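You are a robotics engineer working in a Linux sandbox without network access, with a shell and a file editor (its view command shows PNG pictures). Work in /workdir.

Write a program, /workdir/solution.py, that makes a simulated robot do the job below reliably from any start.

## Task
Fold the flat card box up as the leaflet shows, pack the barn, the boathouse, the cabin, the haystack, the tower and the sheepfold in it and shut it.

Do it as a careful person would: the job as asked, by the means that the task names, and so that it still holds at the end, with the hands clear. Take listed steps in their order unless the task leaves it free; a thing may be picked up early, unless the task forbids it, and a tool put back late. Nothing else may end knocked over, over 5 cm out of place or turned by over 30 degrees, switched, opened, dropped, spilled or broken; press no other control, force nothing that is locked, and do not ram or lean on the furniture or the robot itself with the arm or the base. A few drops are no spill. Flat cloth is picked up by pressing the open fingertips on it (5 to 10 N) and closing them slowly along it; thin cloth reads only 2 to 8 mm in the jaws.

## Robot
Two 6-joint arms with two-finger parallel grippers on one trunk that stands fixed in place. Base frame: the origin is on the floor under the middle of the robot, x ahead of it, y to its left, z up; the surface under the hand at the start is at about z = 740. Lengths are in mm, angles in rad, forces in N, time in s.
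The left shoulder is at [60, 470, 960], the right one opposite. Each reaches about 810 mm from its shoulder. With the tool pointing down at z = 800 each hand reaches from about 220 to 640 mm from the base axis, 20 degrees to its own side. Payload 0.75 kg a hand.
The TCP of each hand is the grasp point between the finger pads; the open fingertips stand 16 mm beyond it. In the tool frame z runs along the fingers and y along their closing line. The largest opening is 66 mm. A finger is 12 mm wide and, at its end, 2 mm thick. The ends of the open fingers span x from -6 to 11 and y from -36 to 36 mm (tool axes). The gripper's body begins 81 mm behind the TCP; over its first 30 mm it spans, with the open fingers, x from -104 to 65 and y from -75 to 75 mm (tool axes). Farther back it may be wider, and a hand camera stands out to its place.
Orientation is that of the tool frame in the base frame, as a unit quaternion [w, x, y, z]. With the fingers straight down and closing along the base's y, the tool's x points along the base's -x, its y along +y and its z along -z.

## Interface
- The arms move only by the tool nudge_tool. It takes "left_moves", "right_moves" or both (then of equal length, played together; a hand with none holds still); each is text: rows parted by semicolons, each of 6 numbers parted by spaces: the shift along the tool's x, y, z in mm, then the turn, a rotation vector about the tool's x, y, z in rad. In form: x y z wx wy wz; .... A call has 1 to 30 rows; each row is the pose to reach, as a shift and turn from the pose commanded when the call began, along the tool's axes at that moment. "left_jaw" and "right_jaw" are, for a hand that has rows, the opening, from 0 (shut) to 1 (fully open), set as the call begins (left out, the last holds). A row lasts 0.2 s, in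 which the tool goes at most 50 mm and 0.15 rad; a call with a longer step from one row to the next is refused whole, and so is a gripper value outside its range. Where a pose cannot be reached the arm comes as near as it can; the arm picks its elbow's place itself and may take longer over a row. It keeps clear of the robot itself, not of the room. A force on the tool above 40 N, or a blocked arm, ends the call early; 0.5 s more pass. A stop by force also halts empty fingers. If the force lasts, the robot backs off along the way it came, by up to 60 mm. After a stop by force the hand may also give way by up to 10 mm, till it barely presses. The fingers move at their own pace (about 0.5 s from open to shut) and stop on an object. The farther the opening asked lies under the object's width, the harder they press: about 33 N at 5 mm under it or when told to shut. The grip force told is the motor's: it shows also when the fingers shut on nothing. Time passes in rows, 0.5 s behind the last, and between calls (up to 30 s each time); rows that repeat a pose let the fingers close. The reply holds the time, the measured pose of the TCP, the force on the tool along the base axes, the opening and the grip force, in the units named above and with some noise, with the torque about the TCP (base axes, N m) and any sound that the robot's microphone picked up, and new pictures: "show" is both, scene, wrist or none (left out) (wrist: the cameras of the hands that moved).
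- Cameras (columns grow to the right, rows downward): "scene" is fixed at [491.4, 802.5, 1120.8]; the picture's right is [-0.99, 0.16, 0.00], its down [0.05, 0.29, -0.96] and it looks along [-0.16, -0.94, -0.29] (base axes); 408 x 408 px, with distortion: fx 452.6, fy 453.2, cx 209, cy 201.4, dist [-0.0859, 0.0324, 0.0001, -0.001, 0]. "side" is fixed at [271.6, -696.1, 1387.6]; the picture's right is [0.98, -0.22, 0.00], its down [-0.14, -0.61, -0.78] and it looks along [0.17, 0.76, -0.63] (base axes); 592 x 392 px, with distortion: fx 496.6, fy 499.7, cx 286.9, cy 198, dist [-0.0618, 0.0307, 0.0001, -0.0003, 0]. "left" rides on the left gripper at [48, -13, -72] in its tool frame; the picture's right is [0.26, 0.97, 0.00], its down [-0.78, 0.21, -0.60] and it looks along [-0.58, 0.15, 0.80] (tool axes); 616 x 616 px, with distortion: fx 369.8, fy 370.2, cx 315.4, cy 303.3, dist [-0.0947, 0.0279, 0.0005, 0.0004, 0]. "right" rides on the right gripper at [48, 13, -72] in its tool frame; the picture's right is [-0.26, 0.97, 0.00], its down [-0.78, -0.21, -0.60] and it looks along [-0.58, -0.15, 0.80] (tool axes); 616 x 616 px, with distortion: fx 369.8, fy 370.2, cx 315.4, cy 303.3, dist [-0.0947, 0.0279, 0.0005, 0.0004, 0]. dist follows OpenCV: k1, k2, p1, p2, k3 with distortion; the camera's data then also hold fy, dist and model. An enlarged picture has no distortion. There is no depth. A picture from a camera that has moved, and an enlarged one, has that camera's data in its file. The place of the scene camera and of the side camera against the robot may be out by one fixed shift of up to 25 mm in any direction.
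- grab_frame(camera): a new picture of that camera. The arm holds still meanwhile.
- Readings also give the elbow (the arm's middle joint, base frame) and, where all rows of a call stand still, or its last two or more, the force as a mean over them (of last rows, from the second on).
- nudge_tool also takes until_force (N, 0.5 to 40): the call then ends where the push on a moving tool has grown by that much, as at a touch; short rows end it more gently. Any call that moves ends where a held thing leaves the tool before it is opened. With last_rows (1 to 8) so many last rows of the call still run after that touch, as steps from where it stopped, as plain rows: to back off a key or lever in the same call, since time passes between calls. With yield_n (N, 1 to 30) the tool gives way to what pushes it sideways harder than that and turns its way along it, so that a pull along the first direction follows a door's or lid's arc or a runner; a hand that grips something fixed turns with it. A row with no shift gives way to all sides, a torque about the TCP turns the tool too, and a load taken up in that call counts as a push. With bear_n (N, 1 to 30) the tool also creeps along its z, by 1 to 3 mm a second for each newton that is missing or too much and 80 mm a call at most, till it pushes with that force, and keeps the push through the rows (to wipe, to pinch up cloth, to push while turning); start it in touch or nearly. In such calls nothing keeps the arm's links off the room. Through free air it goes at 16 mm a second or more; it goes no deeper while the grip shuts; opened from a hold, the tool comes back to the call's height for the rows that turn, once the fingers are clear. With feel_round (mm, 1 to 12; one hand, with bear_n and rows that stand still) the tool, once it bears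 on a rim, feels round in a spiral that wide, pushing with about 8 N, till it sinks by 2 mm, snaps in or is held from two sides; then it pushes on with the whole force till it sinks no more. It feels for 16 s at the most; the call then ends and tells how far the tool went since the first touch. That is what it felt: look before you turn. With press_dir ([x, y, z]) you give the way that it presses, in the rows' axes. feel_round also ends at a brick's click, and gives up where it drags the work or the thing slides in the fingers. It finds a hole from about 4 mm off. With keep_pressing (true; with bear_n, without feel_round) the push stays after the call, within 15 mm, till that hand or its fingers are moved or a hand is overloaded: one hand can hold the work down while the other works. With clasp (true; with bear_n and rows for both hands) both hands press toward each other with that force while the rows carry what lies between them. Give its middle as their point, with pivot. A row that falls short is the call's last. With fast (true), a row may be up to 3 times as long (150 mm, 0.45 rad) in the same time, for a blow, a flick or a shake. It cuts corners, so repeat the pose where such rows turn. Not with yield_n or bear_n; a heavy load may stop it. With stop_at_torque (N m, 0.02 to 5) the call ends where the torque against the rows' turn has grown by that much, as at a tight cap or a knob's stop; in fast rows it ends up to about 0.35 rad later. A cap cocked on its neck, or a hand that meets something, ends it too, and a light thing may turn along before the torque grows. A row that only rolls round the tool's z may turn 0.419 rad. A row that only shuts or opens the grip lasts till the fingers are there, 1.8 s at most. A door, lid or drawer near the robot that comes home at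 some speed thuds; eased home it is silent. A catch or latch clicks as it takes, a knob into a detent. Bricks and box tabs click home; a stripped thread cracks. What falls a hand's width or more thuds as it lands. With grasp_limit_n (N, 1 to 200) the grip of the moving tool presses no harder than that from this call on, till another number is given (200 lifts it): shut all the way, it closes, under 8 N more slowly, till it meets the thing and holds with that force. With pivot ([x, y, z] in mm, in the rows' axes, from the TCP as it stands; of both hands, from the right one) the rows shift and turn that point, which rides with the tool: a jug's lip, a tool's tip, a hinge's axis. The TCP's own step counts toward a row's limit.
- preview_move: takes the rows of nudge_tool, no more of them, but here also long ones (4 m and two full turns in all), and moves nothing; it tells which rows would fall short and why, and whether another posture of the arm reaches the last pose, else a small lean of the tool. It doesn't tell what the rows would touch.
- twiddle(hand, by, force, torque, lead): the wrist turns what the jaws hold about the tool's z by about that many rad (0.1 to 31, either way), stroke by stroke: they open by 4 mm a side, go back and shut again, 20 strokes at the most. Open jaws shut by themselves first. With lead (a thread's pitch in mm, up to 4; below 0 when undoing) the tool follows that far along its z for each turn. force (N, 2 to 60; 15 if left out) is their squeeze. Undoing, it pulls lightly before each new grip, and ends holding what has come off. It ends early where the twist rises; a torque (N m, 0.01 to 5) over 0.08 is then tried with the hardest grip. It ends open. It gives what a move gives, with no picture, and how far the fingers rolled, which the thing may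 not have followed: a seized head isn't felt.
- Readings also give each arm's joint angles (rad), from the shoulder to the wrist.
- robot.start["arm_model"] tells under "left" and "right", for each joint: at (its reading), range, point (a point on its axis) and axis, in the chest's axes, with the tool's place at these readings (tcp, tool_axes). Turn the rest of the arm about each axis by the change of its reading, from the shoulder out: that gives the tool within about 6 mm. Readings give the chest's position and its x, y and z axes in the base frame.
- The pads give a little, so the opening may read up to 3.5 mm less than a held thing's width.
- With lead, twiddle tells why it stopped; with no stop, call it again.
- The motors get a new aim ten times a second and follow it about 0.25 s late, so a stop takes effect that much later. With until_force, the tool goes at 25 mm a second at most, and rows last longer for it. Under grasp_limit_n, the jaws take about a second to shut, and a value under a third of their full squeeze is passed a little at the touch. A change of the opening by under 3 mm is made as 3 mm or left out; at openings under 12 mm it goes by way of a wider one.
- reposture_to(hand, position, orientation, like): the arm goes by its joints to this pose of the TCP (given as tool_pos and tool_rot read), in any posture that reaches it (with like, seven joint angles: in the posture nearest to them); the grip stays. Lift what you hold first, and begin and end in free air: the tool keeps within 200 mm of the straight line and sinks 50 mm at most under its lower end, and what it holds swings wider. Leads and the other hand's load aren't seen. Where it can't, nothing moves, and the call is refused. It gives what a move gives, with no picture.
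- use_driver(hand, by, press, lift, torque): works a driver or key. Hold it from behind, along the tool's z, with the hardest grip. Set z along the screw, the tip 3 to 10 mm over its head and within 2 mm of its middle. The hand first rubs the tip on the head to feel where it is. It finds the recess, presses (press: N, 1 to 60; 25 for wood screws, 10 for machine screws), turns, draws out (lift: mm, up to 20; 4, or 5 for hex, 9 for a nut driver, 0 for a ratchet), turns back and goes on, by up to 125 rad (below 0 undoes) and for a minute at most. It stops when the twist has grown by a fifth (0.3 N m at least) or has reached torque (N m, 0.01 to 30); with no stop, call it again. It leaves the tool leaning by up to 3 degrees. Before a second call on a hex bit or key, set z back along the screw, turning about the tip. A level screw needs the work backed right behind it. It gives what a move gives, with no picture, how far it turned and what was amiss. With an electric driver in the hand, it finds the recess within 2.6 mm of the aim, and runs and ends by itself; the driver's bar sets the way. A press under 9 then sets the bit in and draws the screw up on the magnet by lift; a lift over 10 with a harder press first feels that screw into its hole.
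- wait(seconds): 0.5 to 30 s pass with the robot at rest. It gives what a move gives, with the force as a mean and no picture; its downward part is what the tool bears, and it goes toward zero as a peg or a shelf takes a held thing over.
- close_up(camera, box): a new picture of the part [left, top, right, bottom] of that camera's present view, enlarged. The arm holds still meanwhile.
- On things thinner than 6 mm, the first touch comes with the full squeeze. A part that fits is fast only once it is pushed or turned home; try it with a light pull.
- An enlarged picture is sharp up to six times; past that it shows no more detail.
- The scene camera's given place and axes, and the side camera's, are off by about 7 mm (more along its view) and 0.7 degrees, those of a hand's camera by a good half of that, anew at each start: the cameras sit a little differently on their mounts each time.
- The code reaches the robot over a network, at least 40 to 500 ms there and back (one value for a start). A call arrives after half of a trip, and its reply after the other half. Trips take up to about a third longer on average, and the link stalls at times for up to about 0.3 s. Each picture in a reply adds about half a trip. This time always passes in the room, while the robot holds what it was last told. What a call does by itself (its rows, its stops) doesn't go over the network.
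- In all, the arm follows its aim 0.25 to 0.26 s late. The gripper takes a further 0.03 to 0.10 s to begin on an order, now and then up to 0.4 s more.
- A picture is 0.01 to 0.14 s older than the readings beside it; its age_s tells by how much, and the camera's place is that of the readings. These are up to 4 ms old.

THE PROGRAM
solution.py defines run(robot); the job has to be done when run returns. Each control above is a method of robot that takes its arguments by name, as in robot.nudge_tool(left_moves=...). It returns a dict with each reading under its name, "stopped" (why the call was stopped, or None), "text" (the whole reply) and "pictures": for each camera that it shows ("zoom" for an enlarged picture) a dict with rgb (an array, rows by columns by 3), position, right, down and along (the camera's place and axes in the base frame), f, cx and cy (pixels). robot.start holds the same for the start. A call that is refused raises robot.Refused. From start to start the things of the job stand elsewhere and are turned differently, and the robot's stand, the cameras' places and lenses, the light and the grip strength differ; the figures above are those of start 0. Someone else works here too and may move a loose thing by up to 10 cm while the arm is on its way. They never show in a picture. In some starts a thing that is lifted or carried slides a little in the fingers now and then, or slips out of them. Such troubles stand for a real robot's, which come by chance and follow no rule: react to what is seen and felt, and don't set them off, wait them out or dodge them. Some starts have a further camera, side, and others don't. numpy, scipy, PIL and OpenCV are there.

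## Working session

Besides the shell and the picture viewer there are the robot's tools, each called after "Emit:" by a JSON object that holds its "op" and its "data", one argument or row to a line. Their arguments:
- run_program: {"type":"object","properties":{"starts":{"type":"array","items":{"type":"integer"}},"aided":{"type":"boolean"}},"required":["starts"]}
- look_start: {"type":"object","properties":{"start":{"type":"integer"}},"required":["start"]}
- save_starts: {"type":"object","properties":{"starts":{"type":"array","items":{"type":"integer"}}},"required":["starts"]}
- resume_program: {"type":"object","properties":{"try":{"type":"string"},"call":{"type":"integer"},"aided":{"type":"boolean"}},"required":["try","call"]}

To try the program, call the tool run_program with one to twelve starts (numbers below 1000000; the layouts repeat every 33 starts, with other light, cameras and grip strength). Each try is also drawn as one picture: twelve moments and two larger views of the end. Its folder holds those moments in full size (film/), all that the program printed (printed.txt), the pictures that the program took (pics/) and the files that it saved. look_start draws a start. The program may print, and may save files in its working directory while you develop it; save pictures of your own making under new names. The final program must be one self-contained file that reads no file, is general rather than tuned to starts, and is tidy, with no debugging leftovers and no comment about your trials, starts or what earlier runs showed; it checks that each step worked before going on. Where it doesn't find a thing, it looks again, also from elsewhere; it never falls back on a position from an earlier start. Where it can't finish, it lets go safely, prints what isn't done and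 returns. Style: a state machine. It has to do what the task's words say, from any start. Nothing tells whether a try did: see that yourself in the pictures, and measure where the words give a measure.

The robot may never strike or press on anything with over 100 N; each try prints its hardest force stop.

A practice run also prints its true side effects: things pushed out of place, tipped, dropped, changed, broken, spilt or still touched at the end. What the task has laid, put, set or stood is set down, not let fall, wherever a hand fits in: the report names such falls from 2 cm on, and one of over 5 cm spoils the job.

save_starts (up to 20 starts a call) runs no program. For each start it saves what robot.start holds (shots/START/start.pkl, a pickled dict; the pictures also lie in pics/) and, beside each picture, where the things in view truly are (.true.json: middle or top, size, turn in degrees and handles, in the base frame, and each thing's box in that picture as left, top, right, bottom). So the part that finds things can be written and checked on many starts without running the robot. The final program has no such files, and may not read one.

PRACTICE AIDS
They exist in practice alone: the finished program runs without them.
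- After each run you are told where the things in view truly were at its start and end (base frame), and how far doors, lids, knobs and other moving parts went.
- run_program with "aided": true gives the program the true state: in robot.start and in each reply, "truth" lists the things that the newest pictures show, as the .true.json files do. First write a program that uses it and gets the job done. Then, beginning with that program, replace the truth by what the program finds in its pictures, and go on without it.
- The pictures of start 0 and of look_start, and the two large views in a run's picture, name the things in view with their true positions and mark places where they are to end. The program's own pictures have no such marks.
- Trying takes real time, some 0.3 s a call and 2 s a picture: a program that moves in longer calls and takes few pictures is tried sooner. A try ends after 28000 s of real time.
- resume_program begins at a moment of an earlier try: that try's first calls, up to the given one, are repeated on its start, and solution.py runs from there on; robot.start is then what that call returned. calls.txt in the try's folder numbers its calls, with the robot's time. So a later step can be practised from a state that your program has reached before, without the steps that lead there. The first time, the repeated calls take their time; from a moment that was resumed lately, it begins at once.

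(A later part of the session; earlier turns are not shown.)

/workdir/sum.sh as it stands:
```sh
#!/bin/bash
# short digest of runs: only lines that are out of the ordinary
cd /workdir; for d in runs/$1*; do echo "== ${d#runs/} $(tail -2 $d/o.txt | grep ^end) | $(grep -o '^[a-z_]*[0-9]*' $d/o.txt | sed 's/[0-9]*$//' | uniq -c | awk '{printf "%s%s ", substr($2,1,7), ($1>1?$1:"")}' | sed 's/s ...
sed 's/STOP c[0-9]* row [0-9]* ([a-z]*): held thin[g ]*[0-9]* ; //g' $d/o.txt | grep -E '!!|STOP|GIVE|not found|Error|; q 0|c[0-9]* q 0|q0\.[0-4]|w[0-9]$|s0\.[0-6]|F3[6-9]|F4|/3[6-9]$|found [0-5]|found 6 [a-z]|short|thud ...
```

Emit:
{"op": "run_program", "data": {
  "starts": [67,69,79,96,95,81],
  "aided": true
}}

```text
start 67: the program ran to its end; ended at 1855 s after 767 calls; force stops 1, the hardest at 44 N; side effects: post box right side is still touched; post box left side is still touched; picture: runs/073_start67/film.png
truly, at the start (base frame, mm): flat card box middle [283.0, -18.0, 741.0], turned -8.0 degrees; barn middle [558.0, 182.0, 752.0], turned -37.0 degrees; flat card box inside top [283.0, -17.0, 743.0], turned -8.0 degrees; boathouse middle [518.0, -107.0, 752.0], turned -54.0 degrees; cabin middle [563.0, -70.0, 751.0], turned -85.0 degrees; haystack middle [570.0, -187.0, 752.0], turned 146.0 degrees; tower middle [553.0, -297.0, 751.0], turned -67.0 degrees; sheepfold middle [525.0, 77.0, 748.0], turned 80.0 degrees; flat card box back wall middle [297.0, 82.0, 741.0], turned to -0.0 degrees (shut 90.0, open 0.0); flat card box right back ear middle [402.0, 67.0, 741.0], turned to 0.0 degrees (shut 90.0, open 0.0); flat card box right lid wing middle [405.0, 167.0, 741.0], turned to 0.0 degrees (shut 90.0, open 0.0); flat card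 box lid middle [310.0, 177.0, 741.0], turned to -0.0 degrees (shut 90.0, open 0.0); flat card box right side middle [388.0, -33.0, 741.0], turned to -0.0 degrees (shut 90.0, open 0.0); flat card box inner wall middle [261.0, -174.0, 741.0], turned to -0.0 degrees (shut 90.0, open 0.0); flat card box wall top middle [265.0, -146.0, 741.0], turned to -0.0 degrees (shut 90.0, open 0.0); flat card box right front ear middle [374.0, -135.0, 741.0], turned to -0.0 degrees (shut 90.0, open 0.0)
truly, at the end (base frame, mm): flat card box middle [390.0, -7.0, 768.0], turned -11.0 degrees; barn middle [449.0, -62.0, 756.0], turned 79.0 degrees; flat card box inside top [391.0, -5.0, 769.0], turned -11.0 degrees; boathouse middle [445.0, 38.0, 766.0], turned -77.0 degrees; cabin middle [453.0, -33.0, 758.0], turned 169.0 degrees; haystack middle [433.0, 6.0, 770.0], turned -51.0 degrees; tower middle [459.0, 7.0, 758.0], turned -10.0 degrees; sheepfold middle [471.0, 42.0, 763.0], turned 169.0 degrees; flat card box right back ear middle [462.0, 57.0, 774.0], turned to 85.5 degrees (shut 90.0, open 0.0); flat card box right side middle [474.0, -22.0, 765.0], turned to 89.0 degrees (shut 90.0, open 0.0); flat card box back wall middle [412.0, 88.0, 781.0], turned to 34.4 degrees (shut 90.0, open 0.0); flat card box right front ear middle [433.0, -89.0, 774.0], turned to 89.6 degrees (shut 90.0, open 0.0); flat card box left back ear middle [361.0, 75.0, 809.0], turned to 86.0 degrees (shut 90.0, open 0.0); flat card box inner wall middle [385.0, -77.0, 791.0], turned to 88.6 degrees (shut 90.0, open 0.0); flat card box wall top middle [392.0, -82.0, 814.0], turned to 90.6 degrees (shut 90.0, open 0.0); flat card box front wall middle [384.0, -84.0, 791.0], turned to 89.4 degrees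 (shut 90.0, open 0.0)
truly, parts that move: flat card box back wall turns from 90 (shut) to 0 (open) degrees: -0 at the start, -1 to 40 on the way, 34.4 at the end; flat card box right back ear turns from 90 (shut) to 0 (open) degrees: 0 at the start, -77.8 to 152.1 on the way, 85.5 at the end; flat card box right lid wing turns from 90 (shut) to 0 (open) degrees: 0 at the start, 0 to 161.4 on the way, 93.8 at the end; flat card box lid turns from 90 (shut) to 0 (open) degrees: -0 at the start, -4.3 to 5 on the way, -1.5 at the end; flat card box right side turns from 90 (shut) to 0 (open) degrees: -0 at the start, -0 to 160.6 on the way, 89 at the end; flat card box inner wall turns from 90 (shut) to 0 (open) degrees: -0 at the start, -0 to 111.2 on the way, 88.6 at the end; flat card box wall top turns from 90 (shut) to 0 (open) degrees: -0 at the start, -0 to 98.3 on the way, 90.6 at the end; flat card box right front ear turns from 90 (shut) to 0 (open) degrees: -0 at the start, -77.8 to 145.7 on the way, 89.6 at the end

start 69: the program ran to its end; ended at 1258 s after 471 calls; force stops 0; side effects: post barn was dropped, not set down; barn was let fall 5 cm into its place; picture: runs/073_start69/film.png
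truly, at the start (base frame, mm): flat card box middle [288.0, -17.0, 741.0], turned 29.0 degrees; barn middle [522.0, 102.0, 752.0], turned -93.0 degrees; flat card box inside top [287.0, -15.0, 743.0], turned 29.0 degrees; boathouse middle [436.0, -226.0, 752.0], turned 1.0 degrees; cabin middle [404.0, 199.0, 751.0], turned -170.0 degrees; haystack middle [550.0, -153.0, 752.0], turned 70.0 degrees; tower middle [574.0, 35.0, 751.0], turned 166.0 degrees; sheepfold middle [552.0, -34.0, 748.0], turned -15.0 degrees; flat card box wall top middle [350.0, -130.0, 741.0], turned to -0.0 degrees (shut 90.0, open 0.0); flat card box front wall middle [337.0, -106.0, 741.0], turned to -0.0 degrees (shut 90.0, open 0.0); flat card box inner wall middle [363.0, -154.0, 741.0], turned to -0.0 degrees (shut 90.0, open 0.0); flat card box right back ear middle [333.0, 123.0, 741.0], turned to 0.0 degrees (shut 90.0, open 0.0); flat card box left front ear middle [244.0, -157.0, 741.0], turned to -0.0 degrees (shut 90.0, open 0.0); flat card box right lid wing middle [276.0, 205.0, 741.0], turned to 0.0 degrees (shut 90.0, open 0.0); flat card box back wall middle [240.0, 72.0, 741.0], turned to -0.0 degrees (shut 90.0, open 0.0); flat card box right front ear middle [430.0, -56.0, 741.0], turned to -0.0 degrees (shut 90.0, open 0.0)
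truly, at the end (base frame, mm): flat card box middle [381.0, -56.0, 741.0], turned 0.0 degrees; barn middle [381.0, -79.0, 755.0], turned -51.0 degrees; flat card box inside top [381.0, -55.0, 743.0], turned 0.0 degrees; boathouse middle [428.0, -79.0, 755.0], turned -31.0 degrees; cabin middle [340.0, -24.0, 754.0], turned 152.0 degrees; haystack middle [422.0, -29.0, 755.0], turned 10.0 degrees; tower middle [381.0, -26.0, 754.0], turned 167.0 degrees; sheepfold middle [337.0, -80.0, 751.0], turned 119.0 degrees; flat card box wall top middle [382.0, -130.0, 790.0], turned to 92.8 degrees (shut 90.0, open 0.0); flat card box lid flap middle [382.0, -122.0, 769.0], turned to 86.7 degrees (shut 90.0, open 0.0); flat card box front wall middle [382.0, -133.0, 766.0], turned to 89.4 degrees (shut 90.0, open 0.0); flat card box left front ear middle [330.0, -130.0, 766.0], turned to 89.6 degrees (shut 90.0, open 0.0); flat card box inner wall middle [382.0, -126.0, 766.0], turned to 86.4 degrees (shut 90.0, open 0.0); flat card box lid middle [381.0, -49.0, 790.0], turned to 92.9 degrees (shut 90.0, open 0.0); flat card box right front ear middle [434.0, -130.0, 766.0], turned to 89.6 degrees (shut 90.0, open 0.0); flat card box back wall middle [381.0, 21.0, 766.0], turned to 87.5 degrees (shut 90.0, open 0.0)
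truly, parts that move: flat card box wall top turns from 90 (shut) to 0 (open) degrees: -0 at the start, -0 to 98.3 on the way, 92.8 at the end; flat card box front wall turns from 90 (shut) to 0 (open) degrees: -0 at the start, -0.4 to 90.6 on the way, 89.4 at the end; flat card box inner wall turns from 90 (shut) to 0 (open) degrees: -0 at the start, -0 to 111.6 on the way, 86.4 at the end; flat card box right back ear turns from 90 (shut) to 0 (open) degrees: 0 at the start, -78.4 to 153.9 on the way, 89.4 at the end; flat card box left front ear turns from 90 (shut) to 0 (open) degrees: -0 at the start, -74.1 to 146.3 on the way, 89.6 at the end; flat card box right lid wing turns from 90 (shut) to 0 (open) degrees: 0 at the start, 0 to 158.9 on the way, 92 at the end; flat card box back wall turns from 90 (shut) to 0 (open) degrees: -0 at the start, -0.4 to 90.5 on the way, 87.5 at the end; flat card box right front ear turns from 90 (shut) to 0 (open) degrees: -0 at the start, -78.4 to 147.5 on the way, 89.6 at the end

start 79: the program ran to its end; ended at 1184 s after 459 calls; force stops 0; side effects: none; picture: runs/073_start79/film.png
truly, at the start (base frame, mm): flat card box middle [349.0, -4.0, 741.0], turned -11.0 degrees; barn middle [594.0, 213.0, 752.0], turned -130.0 degrees; flat card box inside top [349.0, -3.0, 743.0], turned -11.0 degrees; boathouse middle [590.0, -82.0, 752.0], turned -43.0 degrees; cabin middle [537.0, 254.0, 751.0], turned 68.0 degrees; haystack middle [539.0, -19.0, 752.0], turned 90.0 degrees; tower middle [588.0, 42.0, 751.0], turned -109.0 degrees; sheepfold middle [551.0, -194.0, 748.0], turned 98.0 degrees; flat card box wall top middle [324.0, -131.0, 741.0], turned to -0.0 degrees (shut 90.0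, open 0.0); flat card box front wall middle [329.0, -104.0, 741.0], turned to -0.0 degrees (shut 90.0, open 0.0); flat card box inner wall middle [318.0, -158.0, 741.0], turned to 0.0 degrees (shut 90.0, open 0.0); flat card box right front ear middle [433.0, -125.0, 741.0], turned to -0.0 degrees (shut 90.0, open 0.0); flat card box left front ear middle [225.0, -84.0, 741.0], turned to -0.0 degrees (shut 90.0, open 0.0); flat card box back wall middle [369.0, 95.0, 741.0], turned to -0.0 degrees (shut 90.0, open 0.0); flat card box left back ear middle [265.0, 115.0, 741.0], turned to 0.0 degrees (shut 90.0, open 0.0); flat card box left lid wing middle [294.0, 211.0, 741.0], turned to 0.0 degrees (shut 90.0, open 0.0)
truly, at the end (base frame, mm): flat card box middle [377.0, -52.0, 741.0], turned -1.0 degrees; barn middle [421.0, -75.0, 755.0], turned -130.0 degrees; flat card box inside top [377.0, -51.0, 743.0], turned -1.0 degrees; boathouse middle [380.0, -25.0, 754.0], turned -68.0 degrees; cabin middle [334.0, -22.0, 754.0], turned 5.0 degrees; haystack middle [419.0, -25.0, 755.0], turned 75.0 degrees; tower middle [375.0, -72.0, 754.0], turned -108.0 degrees; sheepfold middle [332.0, -76.0, 751.0], turned 174.0 degrees; flat card box wall top middle [376.0, -126.0, 790.0], turned to 91.6 degrees (shut 90.0, open 0.0); flat card box lid flap middle [377.0, -118.0, 768.0], turned to 86.3 degrees (shut 90.0, open 0.0); flat card box front wall middle [376.0, -129.0, 766.0], turned to 89.4 degrees (shut 90.0, open 0.0); flat card box inner wall middle [376.0, -122.0, 766.0], turned to 87.5 degrees (shut 90.0, open 0.0); flat card box left front ear middle [324.0, -125.0, 766.0], turned to 89.6 degrees (shut 90.0, open 0.0); flat card box lid middle [377.0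, -45.0, 789.0], turned to 93.4 degrees (shut 90.0, open 0.0); flat card box right front ear middle [429.0, -126.0, 766.0], turned to 89.6 degrees (shut 90.0, open 0.0); flat card box back wall middle [378.0, 25.0, 766.0], turned to 87.5 degrees (shut 90.0, open 0.0)
truly, parts that move: flat card box wall top turns from 90 (shut) to 0 (open) degrees: -0 at the start, -0 to 98.3 on the way, 91.6 at the end; flat card box front wall turns from 90 (shut) to 0 (open) degrees: -0 at the start, -0.6 to 90.5 on the way, 89.4 at the end; flat card box inner wall turns from 90 (shut) to 0 (open) degrees: 0 at the start, 0 to 110.8 on the way, 87.5 at the end; flat card box right front ear turns from 90 (shut) to 0 (open) degrees: -0 at the start, -78.5 to 146.6 on the way, 89.6 at the end; flat card box left front ear turns from 90 (shut) to 0 (open) degrees: -0 at the start, -73.2 to 147.7 on the way, 89.6 at the end; flat card box back wall turns from 90 (shut) to 0 (open) degrees: -0 at the start, -0.1 to 90.6 on the way, 87.5 at the end; flat card box left back ear turns from 90 (shut) to 0 (open) degrees: 0 at the start, -73.2 to 158.4 on the way, 89.4 at the end; flat card box left lid wing turns from 90 (shut) to 0 (open) degrees: 0 at the start, 0 to 160.6 on the way, 94 at the end

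start 96: the program ran to its end; ended at 1098 s after 466 calls; force stops 0; side effects: post pen was dropped, not set down; sheepfold was let fall 6 cm into its place; picture: runs/073_start96/film.png
truly, at the start (base frame, mm): flat card box middle [301.0, 20.0, 741.0], turned 38.0 degrees; barn middle [396.0, 166.0, 752.0], turned -23.0 degrees; flat card box inside top [300.0, 21.0, 743.0], turned 38.0 degrees; boathouse middle [549.0, 17.0, 752.0], turned 136.0 degrees; cabin middle [533.0, -304.0, 751.0], turned -169.0 degrees; haystack middle [493.0, -159.0, 752.0], turned -114.0 degrees; tower middle [512.0, -80.0, 751.0], turned -108.0 degrees; sheepfold middle [502.0, 77.0, 748.0], turned -150.0 degrees; flat card box inner wall middle [398.0, -103.0, 741.0], turned to -0.0 degrees (shut 90.0, open 0.0); flat card box wall top middle [381.0, -82.0, 741.0], turned to -0.0 degrees (shut 90.0, open 0.0); flat card box left front ear middle [281.0, -126.0, 741.0], turned to -0.0 degrees (shut 90.0, open 0.0); flat card box front wall middle [364.0, -60.0, 741.0], turned to -0.0 degrees (shut 90.0, open 0.0); flat card box right back ear middle [322.0, 165.0, 741.0], turned to 0.0 degrees (shut 90.0, open 0.0); flat card box right side middle [385.0, 85.0, 741.0], turned to -0.0 degrees (shut 90.0, open 0.0); flat card box back wall middle [239.0, 100.0, 741.0], turned to -0.0 degrees (shut 90.0, open 0.0); flat card box right lid wing middle [253.0, 237.0, 741.0], turned to 0.0 degrees (shut 90.0, open 0.0)
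truly, at the end (base frame, mm): flat card box middle [382.0, -55.0, 741.0], turned 0.0 degrees; barn middle [378.0, -75.0, 755.0], turned 68.0 degrees; flat card box inside top [382.0, -53.0, 743.0], turned 0.0 degrees; boathouse middle [426.0, -77.0, 755.0], turned 121.0 degrees; cabin middle [340.0, -78.0, 754.0], turned -168.0 degrees; haystack middle [337.0, -25.0, 755.0], turned -42.0 degrees; tower middle [427.0, -34.0, 754.0], turned -157.0 degrees; sheepfold middle [384.0, -30.0, 755.0], turned -147.0 degrees; flat card box wall top middle [382.0, -128.0, 790.0], turned to 92.6 degrees (shut 90.0, open 0.0); flat card box lid flap middle [382.0, -120.0, 770.0], turned to 86.8 degrees (shut 90.0, open 0.0); flat card box front wall middle [382.0, -132.0, 766.0], turned to 89.4 degrees (shut 90.0, open 0.0); flat card box left front ear middle [330.0, -128.0, 766.0], turned to 89.6 degrees (shut 90.0, open 0.0); flat card box inner wall middle [382.0, -124.0, 766.0], turned to 86.6 degrees (shut 90.0, open 0.0); flat card box lid middle [382.0, -48.0, 790.0], turned to 92.8 degrees (shut 90.0, open 0.0); flat card box right front ear middle [434.0, -128.0, 766.0], turned to 89.6 degrees (shut 90.0, open 0.0); flat card box back wall middle [382.0, 23.0, 766.0], turned to 87.5 degrees (shut 90.0, open 0.0)
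truly, parts that move: flat card box inner wall turns from 90 (shut) to 0 (open) degrees: -0 at the start, -0 to 111.9 on the way, 86.6 at the end; flat card box wall top turns from 90 (shut) to 0 (open) degrees: -0 at the start, -0 to 98.3 on the way, 92.6 at the end; flat card box left front ear turns from 90 (shut) to 0 (open) degrees: -0 at the start, -72.9 to 145.7 on the way, 89.6 at the end; flat card box front wall turns from 90 (shut) to 0 (open) degrees: -0 at the start, -0.3 to 90.6 on the way, 89.4 at the end; flat card box right back ear turns from 90 (shut) to 0 (open) degrees: 0 at the start, -78.2 to 153.7 on the way, 89.4 at the end; flat card box right side turns from 90 (shut) to 0 (open) degrees: -0 at the start, -0 to 160.8 on the way, 90.3 at the end; flat card box back wall turns from 90 (shut) to 0 (open) degrees: -0 at the start, -0.9 to 90.5 on the way, 87.5 at the end; flat card box right lid wing turns from 90 (shut) to 0 (open) degrees: 0 at the start, 0 to 162.1 on the way, 94.9 at the end

start 95: the program ran to its end; ended at 1071 s after 466 calls; force stops 0; side effects: tower was let fall 5 cm into its place; picture: runs/073_start95/film.png
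truly, at the start (base frame, mm): flat card box middle [279.0, 4.0, 741.0], turned 21.0 degrees; barn middle [495.0, 109.0, 752.0], turned 112.0 degrees; flat card box inside top [278.0, 5.0, 743.0], turned 21.0 degrees; boathouse middle [421.0, 114.0, 752.0], turned -164.0 degrees; cabin middle [459.0, -165.0, 751.0], turned -114.0 degrees; haystack middle [468.0, 208.0, 752.0], turned -112.0 degrees; tower middle [537.0, -56.0, 751.0], turned 58.0 degrees; sheepfold middle [535.0, 28.0, 748.0], turned 52.0 degrees; flat card box right back ear middle [342.0, 136.0, 741.0], turned to 0.0 degrees (shut 90.0, open 0.0); flat card box right lid wing middle [297.0, 225.0, 741.0], turned to 0.0 degrees (shut 90.0, open 0.0); flat card box right side middle [378.0, 41.0, 741.0], turned to -0.0 degrees (shut 90.0, open 0.0); flat card box lid middle [209.0, 188.0, 741.0], turned to -0.0 degrees (shut 90.0, open 0.0); flat card box back wall middle [243.0, 98.0, 741.0], turned to -0.0 degrees (shut 90.0, open 0.0); flat card box lid flap middle [176.0, 274.0, 741.0], turned to -0.0 degrees (shut 90.0, open 0.0); flat card box left front ear middle [216.0, -130.0, 741.0], turned to -0.0 degrees (shut 90.0, open 0.0); flat card box front wall middle [315.0, -91.0, 741.0], turned to -0.0 degrees (shut 90.0, open 0.0)
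truly, at the end (base frame, mm): flat card box middle [388.0, -56.0, 741.0], turned -1.0 degrees; barn middle [388.0, -26.0, 755.0], turned 88.0 degrees; flat card box inside top [388.0, -54.0, 743.0], turned -1.0 degrees; boathouse middle [345.0, -72.0, 755.0], turned -123.0 degrees; cabin middle [433.0, -80.0, 754.0], turned -33.0 degrees; haystack middle [431.0, -27.0, 755.0], turned 68.0 degrees; tower middle [344.0, -25.0, 754.0], turned 144.0 degrees; sheepfold middle [387.0, -82.0, 751.0], turned 37.0 degrees; flat card box wall top middle [387.0, -129.0, 790.0], turned to 92.5 degrees (shut 90.0, open 0.0); flat card box lid flap middle [387.0, -121.0, 770.0], turned to 86.8 degrees (shut 90.0, open 0.0); flat card box front wall middle [387.0, -133.0, 766.0], turned to 89.4 degrees (shut 90.0, open 0.0); flat card box inner wall middle [387.0, -125.0, 766.0], turned to 86.7 degrees (shut 90.0, open 0.0); flat card box left front ear middle [335.0, -128.0, 766.0], turned to 89.6 degrees (shut 90.0, open 0.0); flat card box lid middle [388.0, -49.0, 790.0], turned to 92.8 degrees (shut 90.0, open 0.0); flat card box right front ear middle [440.0, -130.0, 766.0], turned to 89.6 degrees (shut 90.0, open 0.0); flat card box back wall middle [390.0, 22.0, 766.0], turned to 87.5 degrees (shut 90.0, open 0.0)
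truly, parts that move: flat card box right back ear turns from 90 (shut) to 0 (open) degrees: 0 at the start, -78.9 to 152.6 on the way, 89.4 at the end; flat card box right lid wing turns from 90 (shut) to 0 (open) degrees: 0 at the start, 0 to 162.4 on the way, 95.4 at the end; flat card box right side turns from 90 (shut) to 0 (open) degrees: -0 at the start, -0 to 161 on the way, 89.8 at the end; flat card box lid turns from 90 (shut) to 0 (open) degrees: -0 at the start, -3.5 to 92.8 on the way, 92.8 at the end; flat card box back wall turns from 90 (shut) to 0 (open) degrees: -0 at the start, -0.8 to 90.5 on the way, 87.5 at the end; flat card box lid flap turns from 90 (shut) to 0 (open) degrees: -0 at the start, -13.1 to 109.3 on the way, 86.8 at the end; flat card box left front ear turns from 90 (shut) to 0 (open) degrees: -0 at the start, -75.4 to 147.2 on the way, 89.6 at the end; flat card box front wall turns from 90 (shut) to 0 (open) degrees: -0 at the start, -0.4 to 90.6 on the way, 89.4 at the end

start 81: the program ran to its end; ended at 1152 s after 494 calls; force stops 0; side effects: boathouse was let fall 5 cm into its place; picture: runs/073_start81/film.png
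truly, at the start (base frame, mm): flat card box middle [325.0, -50.0, 741.0], turned -18.0 degrees; barn middle [559.0, 76.0, 752.0], turned 92.0 degrees; flat card box inside top [326.0, -48.0, 743.0], turned -18.0 degrees; boathouse middle [533.0, -132.0, 752.0], turned -86.0 degrees; cabin middle [544.0, 172.0, 751.0], turned 159.0 degrees; haystack middle [490.0, -193.0, 752.0], turned -154.0 degrees; tower middle [548.0, -14.0, 751.0], turned 27.0 degrees; sheepfold middle [492.0, -69.0, 748.0], turned -54.0 degrees; flat card box right front ear middle [394.0, -181.0, 741.0], turned to -0.0 degrees (shut 90.0, open 0.0); green lead middle [323.0, -358.0, 742.0]; flat card box lid middle [388.0, 137.0, 741.0], turned to 0.0 degrees (shut 90.0, open 0.0); flat card box back wall middle [357.0, 46.0, 741.0], turned to -0.0 degrees (shut 90.0, open 0.0); flat card box left lid wing middle [298.0, 170.0, 741.0], turned to 0.0 degrees (shut 90.0, open 0.0); flat card box inner wall middle [276.0, -198.0, 741.0], turned to 0.0 degrees (shut 90.0, open 0.0); flat card box left back ear middle [257.0, 79.0, 741.0], turned to 0.0 degrees (shut 90.0, open 0.0); flat card box wall top middle [284.0, -172.0, 741.0], turned to -0.0 degrees (shut 90.0, open 0.0)
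truly, at the end (base frame, mm): flat card box middle [387.0, -62.0, 741.0], turned -1.0 degrees; barn middle [386.0, -81.0, 755.0], turned 155.0 degrees; flat card box inside top [387.0, -60.0, 743.0], turned -1.0 degrees; boathouse middle [431.0, -85.0, 755.0], turned -7.0 degrees; cabin middle [388.0, -31.0, 754.0], turned 143.0 degrees; haystack middle [341.0, -32.0, 755.0], turned -126.0 degrees; tower middle [342.0, -83.0, 754.0], turned -134.0 degrees; sheepfold middle [430.0, -35.0, 751.0], turned -72.0 degrees; flat card box wall top middle [386.0, -135.0, 790.0], turned to 92.4 degrees (shut 90.0, open 0.0); flat card box lid flap middle [386.0, -127.0, 769.0], turned to 86.6 degrees (shut 90.0, open 0.0); flat card box front wall middle [386.0, -139.0, 766.0], turned to 89.4 degrees (shut 90.0, open 0.0); flat card box inner wall middle [386.0, -132.0, 766.0], turned to 86.8 degrees (shut 90.0, open 0.0); flat card box left front ear middle [334.0, -134.0, 766.0], turned to 89.6 degrees (shut 90.0, open 0.0); flat card box lid middle [388.0, -55.0, 790.0], turned to 93.0 degrees (shut 90.0, open 0.0); flat card box right front ear middle [438.0, -136.0, 766.0], turned to 89.6 degrees (shut 90.0, open 0.0); flat card box left lid wing middle [311.0, -56.0, 771.0], turned to 92.0 degrees (shut 90.0, open 0.0)
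truly, parts that move: flat card box right front ear turns from 90 (shut) to 0 (open) degrees: -0 at the start, -78.6 to 146.5 on the way, 89.6 at the end; flat card box lid turns from 90 (shut) to 0 (open) degrees: 0 at the start, -2.9 to 93 on the way, 93 at the end; flat card box back wall turns from 90 (shut) to 0 (open) degrees: -0 at the start, -0.2 to 90.5 on the way, 87.5 at the end; flat card box left lid wing turns from 90 (shut) to 0 (open) degrees: 0 at the start, 0 to 155.9 on the way, 92 at the end; flat card box inner wall turns from 90 (shut) to 0 (open) degrees: 0 at the start, 0 to 111.8 on the way, 86.8 at the end; flat card box left back ear turns from 90 (shut) to 0 (open) degrees: 0 at the start, -74.2 to 160.3 on the way, 89.4 at the end; flat card box wall top turns from 90 (shut) to 0 (open) degrees: -0 at the start, -0 to 98.3 on the way, 92.4 at the end; flat card box front wall turns from 90 (shut) to 0 (open) degrees: -0 at the start, -0.4 to 90.5 on the way, 89.4 at the end
```

```bash
cd /workdir; for s in 67 69 96 95 81 79; do echo == $s; sed 's/STOP c[0-9]* row [0-9]* ([a-z]*): held thin[g ]*[0-9]* ; //g' runs/073_start$s/o.txt | cut -c1-200 | sed -n '/DROP/,$p' | head -$([ $s = 67 ] && echo 24 || echo 4); done; ./sum.sh 073 100 0 | cut -c1-150
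```

```text
== 67
place6 c407 DROP [454.   -8.7 814.6]
search2 c413 found 6 ; found 6 ; box [384 -45   1]
pick8 c431 grasp sheepfold r c127 t-8 o50 [450   6] ; q0.46 [ 2  7 -1] z20 ; w21
place7 c438 s0.25 ; not found ; !! place: the box is not to be seen 1953 1695
recover1 c447 box [384 -45   1]
search3 c456 found 5 ; found 5 ; box [380 -49  -5]  LFE 85/90 LBE 85 IW 87
pick9 c474 grasp tower l c17 t24 o43 [400 -95] ; q0.70 [-2 -1 -2] z14 ; w25
place8 c481 s0.93 ; q0.50 [ 1  1 -9] z14
pick10 c495 grasp cabin r c79 t8 o36 [354 -94] ; q0.84 [-1  2  2] z14 ; w16
place9 c502 STOP c503 row 3 (right): held thin 2104
search4 c506 found 5 ; found 5 ; box [378 -50  -6]  BW 36=
pick11 c524 grasp cabin r c32 t16 o36 [352 -94] ; q0.83 [-2  2  0] z14 ; w22
place10 c531 s0.51 ; tow q0.41 [  0   0 -15] z14 ; q0.70 [1 1 5] z14
pick12 c543 grasp boathouse r c7 t16 o38 [318 -66] ; q0.82 [-1  0  1] z15 ; w23
place11 c550 s0.87 ; tow q0.42 [-1  0 -9] z14 ; q0.70 [ 0  0 -1] z15
pick13 c562 grasp barn r c117 t0 o57 [ 304 -106] ; q0.50 [ 1  8 -9] z15 ; w42
place12 c569 s0.25 ; not found ; !! place: the box is not to be seen 1953 1695
recover2 c578 box [371 -60  -6]
search5 c587 found 5 ; found 5 ; box [374 -61  -6]  RBE 84/85
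pick14 c605 grasp haystack r c89 t0 o44 [436 -49] ; q0.77 [-1  1 25] z15 ; w10 ; c613 right hand out of reach, approached as far as the arm can: row 1 (row 1: the arm can't take that pose from this po
search6 c613 found 5 ; STOP c628 row 7 (right): force on  397 ; !! search: the right hand met something 1904 410 397 ; box [375 -56  -5]  WT 90=
recover3 c628 box [375 -56  -5]
search7 c634 found 5 ; found 5 tow[ 1  2 87] ; box [374 -56  -5]
pick15 c652 grasp haystack r c69 t-16 o37 [437 -50] ; q0.84 [ 1  0 26] z15 ; w27
== 69
place6 c406 DROP [396.2 -68.5 818.1]
search2 c412 found 6 ; found 6 ; box [384 -55   0]  LFE 85/90 LBE 90 WT 94= IW 86=
pick7 c430 grasp barn r c13 t0 o47 [388 -79] ; q0.88 [-1 -1 -1] z15 ; w40
place7 c437 s0.87 ; q0.81 [0 1 3] z15
== 96
place6 c401 DROP [423.7  -3.4 817.1]
search2 c407 found 6 she[5 2 0] ; found 6 ; box [386 -51  -1]
pick7 c425 grasp sheepfold r c9 t8 o50 [421   8] ; q0.54 [3 3 0] z15 ; w36
place7 c432 s0.93 ; q0.49 [ 3  1 -3] z15
== 95
place3 c344 DROP [356.1 -21.9 814.5]
search2 c350 found 6 ; found 6 ; box [391 -54  -1]
pick4 c368 grasp tower r c0 t8 o40 [360 -25] ; q0.55 [1 0 2] z14 ; w23
place4 c375 s0.93 ; q0.60 [ 0  1 12] z14
== 81
place2 c325 DROP [444.2 -89.5 812.1]
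search2 c331 found 6 ; found 6 ; box [390 -60  -2]
pick3 c349 grasp boathouse r c7 t16 o38 [447 -90] ; q0.76 [0 0 0] z15 ; w24
place3 c356 s0.92 ; q0.64 [1 0 1] z15
== 79
place5 c374 DROP [542.7 -52.2 812.4]
search2 c381 found 6 ; found 6 ; box [383 -50  -1]
pick6 c399 grasp tower l c17 t-32 o46 [589  43] ; q0.69 [2 1 1] z11 ; w29
place6 c406 s0.89 ; q0.59 [  2   1 -12] z14
== 073_start67 end search c767 t1854 cpu 352 | measure sides2 front_e2 front_w roll_ov back_ea2 back_wa wings2 flap2 search PPPPPpick2 place search Pr
== 073_start69 end done c471 t1257 cpu 68 | measure sides2 front_e2 front_w roll_ov back_ea2 back_wa wings2 flap2 search PPPPPPsearch Pshut end 
== 073_start79 end done c459 t1183 cpu 76 | measure sides2 front_e2 front_w roll_ov back_ea2 back_wa wings2 flap2 search PPPPPsearch PPshut end 
== 073_start81 end done c494 t1151 cpu 106 | measure sides2 front_e2 front_w roll_ov back_ea2 back_wa wings2 flap2 search PPsearch Ppick search PPPPsh
== 073_start95 end done c466 t1070 cpu 79 | measure sides2 front_e2 front_w roll_ov back_ea2 back_wa wings2 flap2 search PPPsearch PPPPshut end 
== 073_start96 end done c466 t1098 cpu 73 | measure sides2 front_e2 front_w roll_ov back_ea2 back_wa wings2 flap2 search PPPPPPsearch Pshut end 
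```

```bash
cd /workdir; ls; wc -l fin/*; cat mk2.sh
```

```text
__pycache__
dev
fin
fin_bak8
fin_bak9
mk.sh
mk2.sh
o.sh
pics
runs
shots
solution.py
start0
sum.sh
tools
v
   138 fin/a_geom.py
   273 fin/b_arm.py
   134 fin/c_box.py
   281 fin/d_see.py
   435 fin/e_fold.py
   336 fin/f_things.py
     3 fin/g1.py
    12 fin/g2.py
   418 fin/h_job.py
   114 fin/z_dev.py
  2144 total
#!/bin/bash
cd /workdir; out=""; for f in "$@"; do out="$out $(ls fin/$f*.py | head -1)"; done; cat $out > solution.py; python3 -m py_compile solution.py
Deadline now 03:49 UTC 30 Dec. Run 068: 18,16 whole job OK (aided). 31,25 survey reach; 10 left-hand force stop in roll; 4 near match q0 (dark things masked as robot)
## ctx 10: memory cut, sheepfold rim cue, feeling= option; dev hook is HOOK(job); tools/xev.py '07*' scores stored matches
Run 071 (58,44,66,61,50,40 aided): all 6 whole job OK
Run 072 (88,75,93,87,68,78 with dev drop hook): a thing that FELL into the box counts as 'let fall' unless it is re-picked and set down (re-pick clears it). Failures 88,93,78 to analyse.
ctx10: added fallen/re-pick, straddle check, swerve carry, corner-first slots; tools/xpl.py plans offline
```

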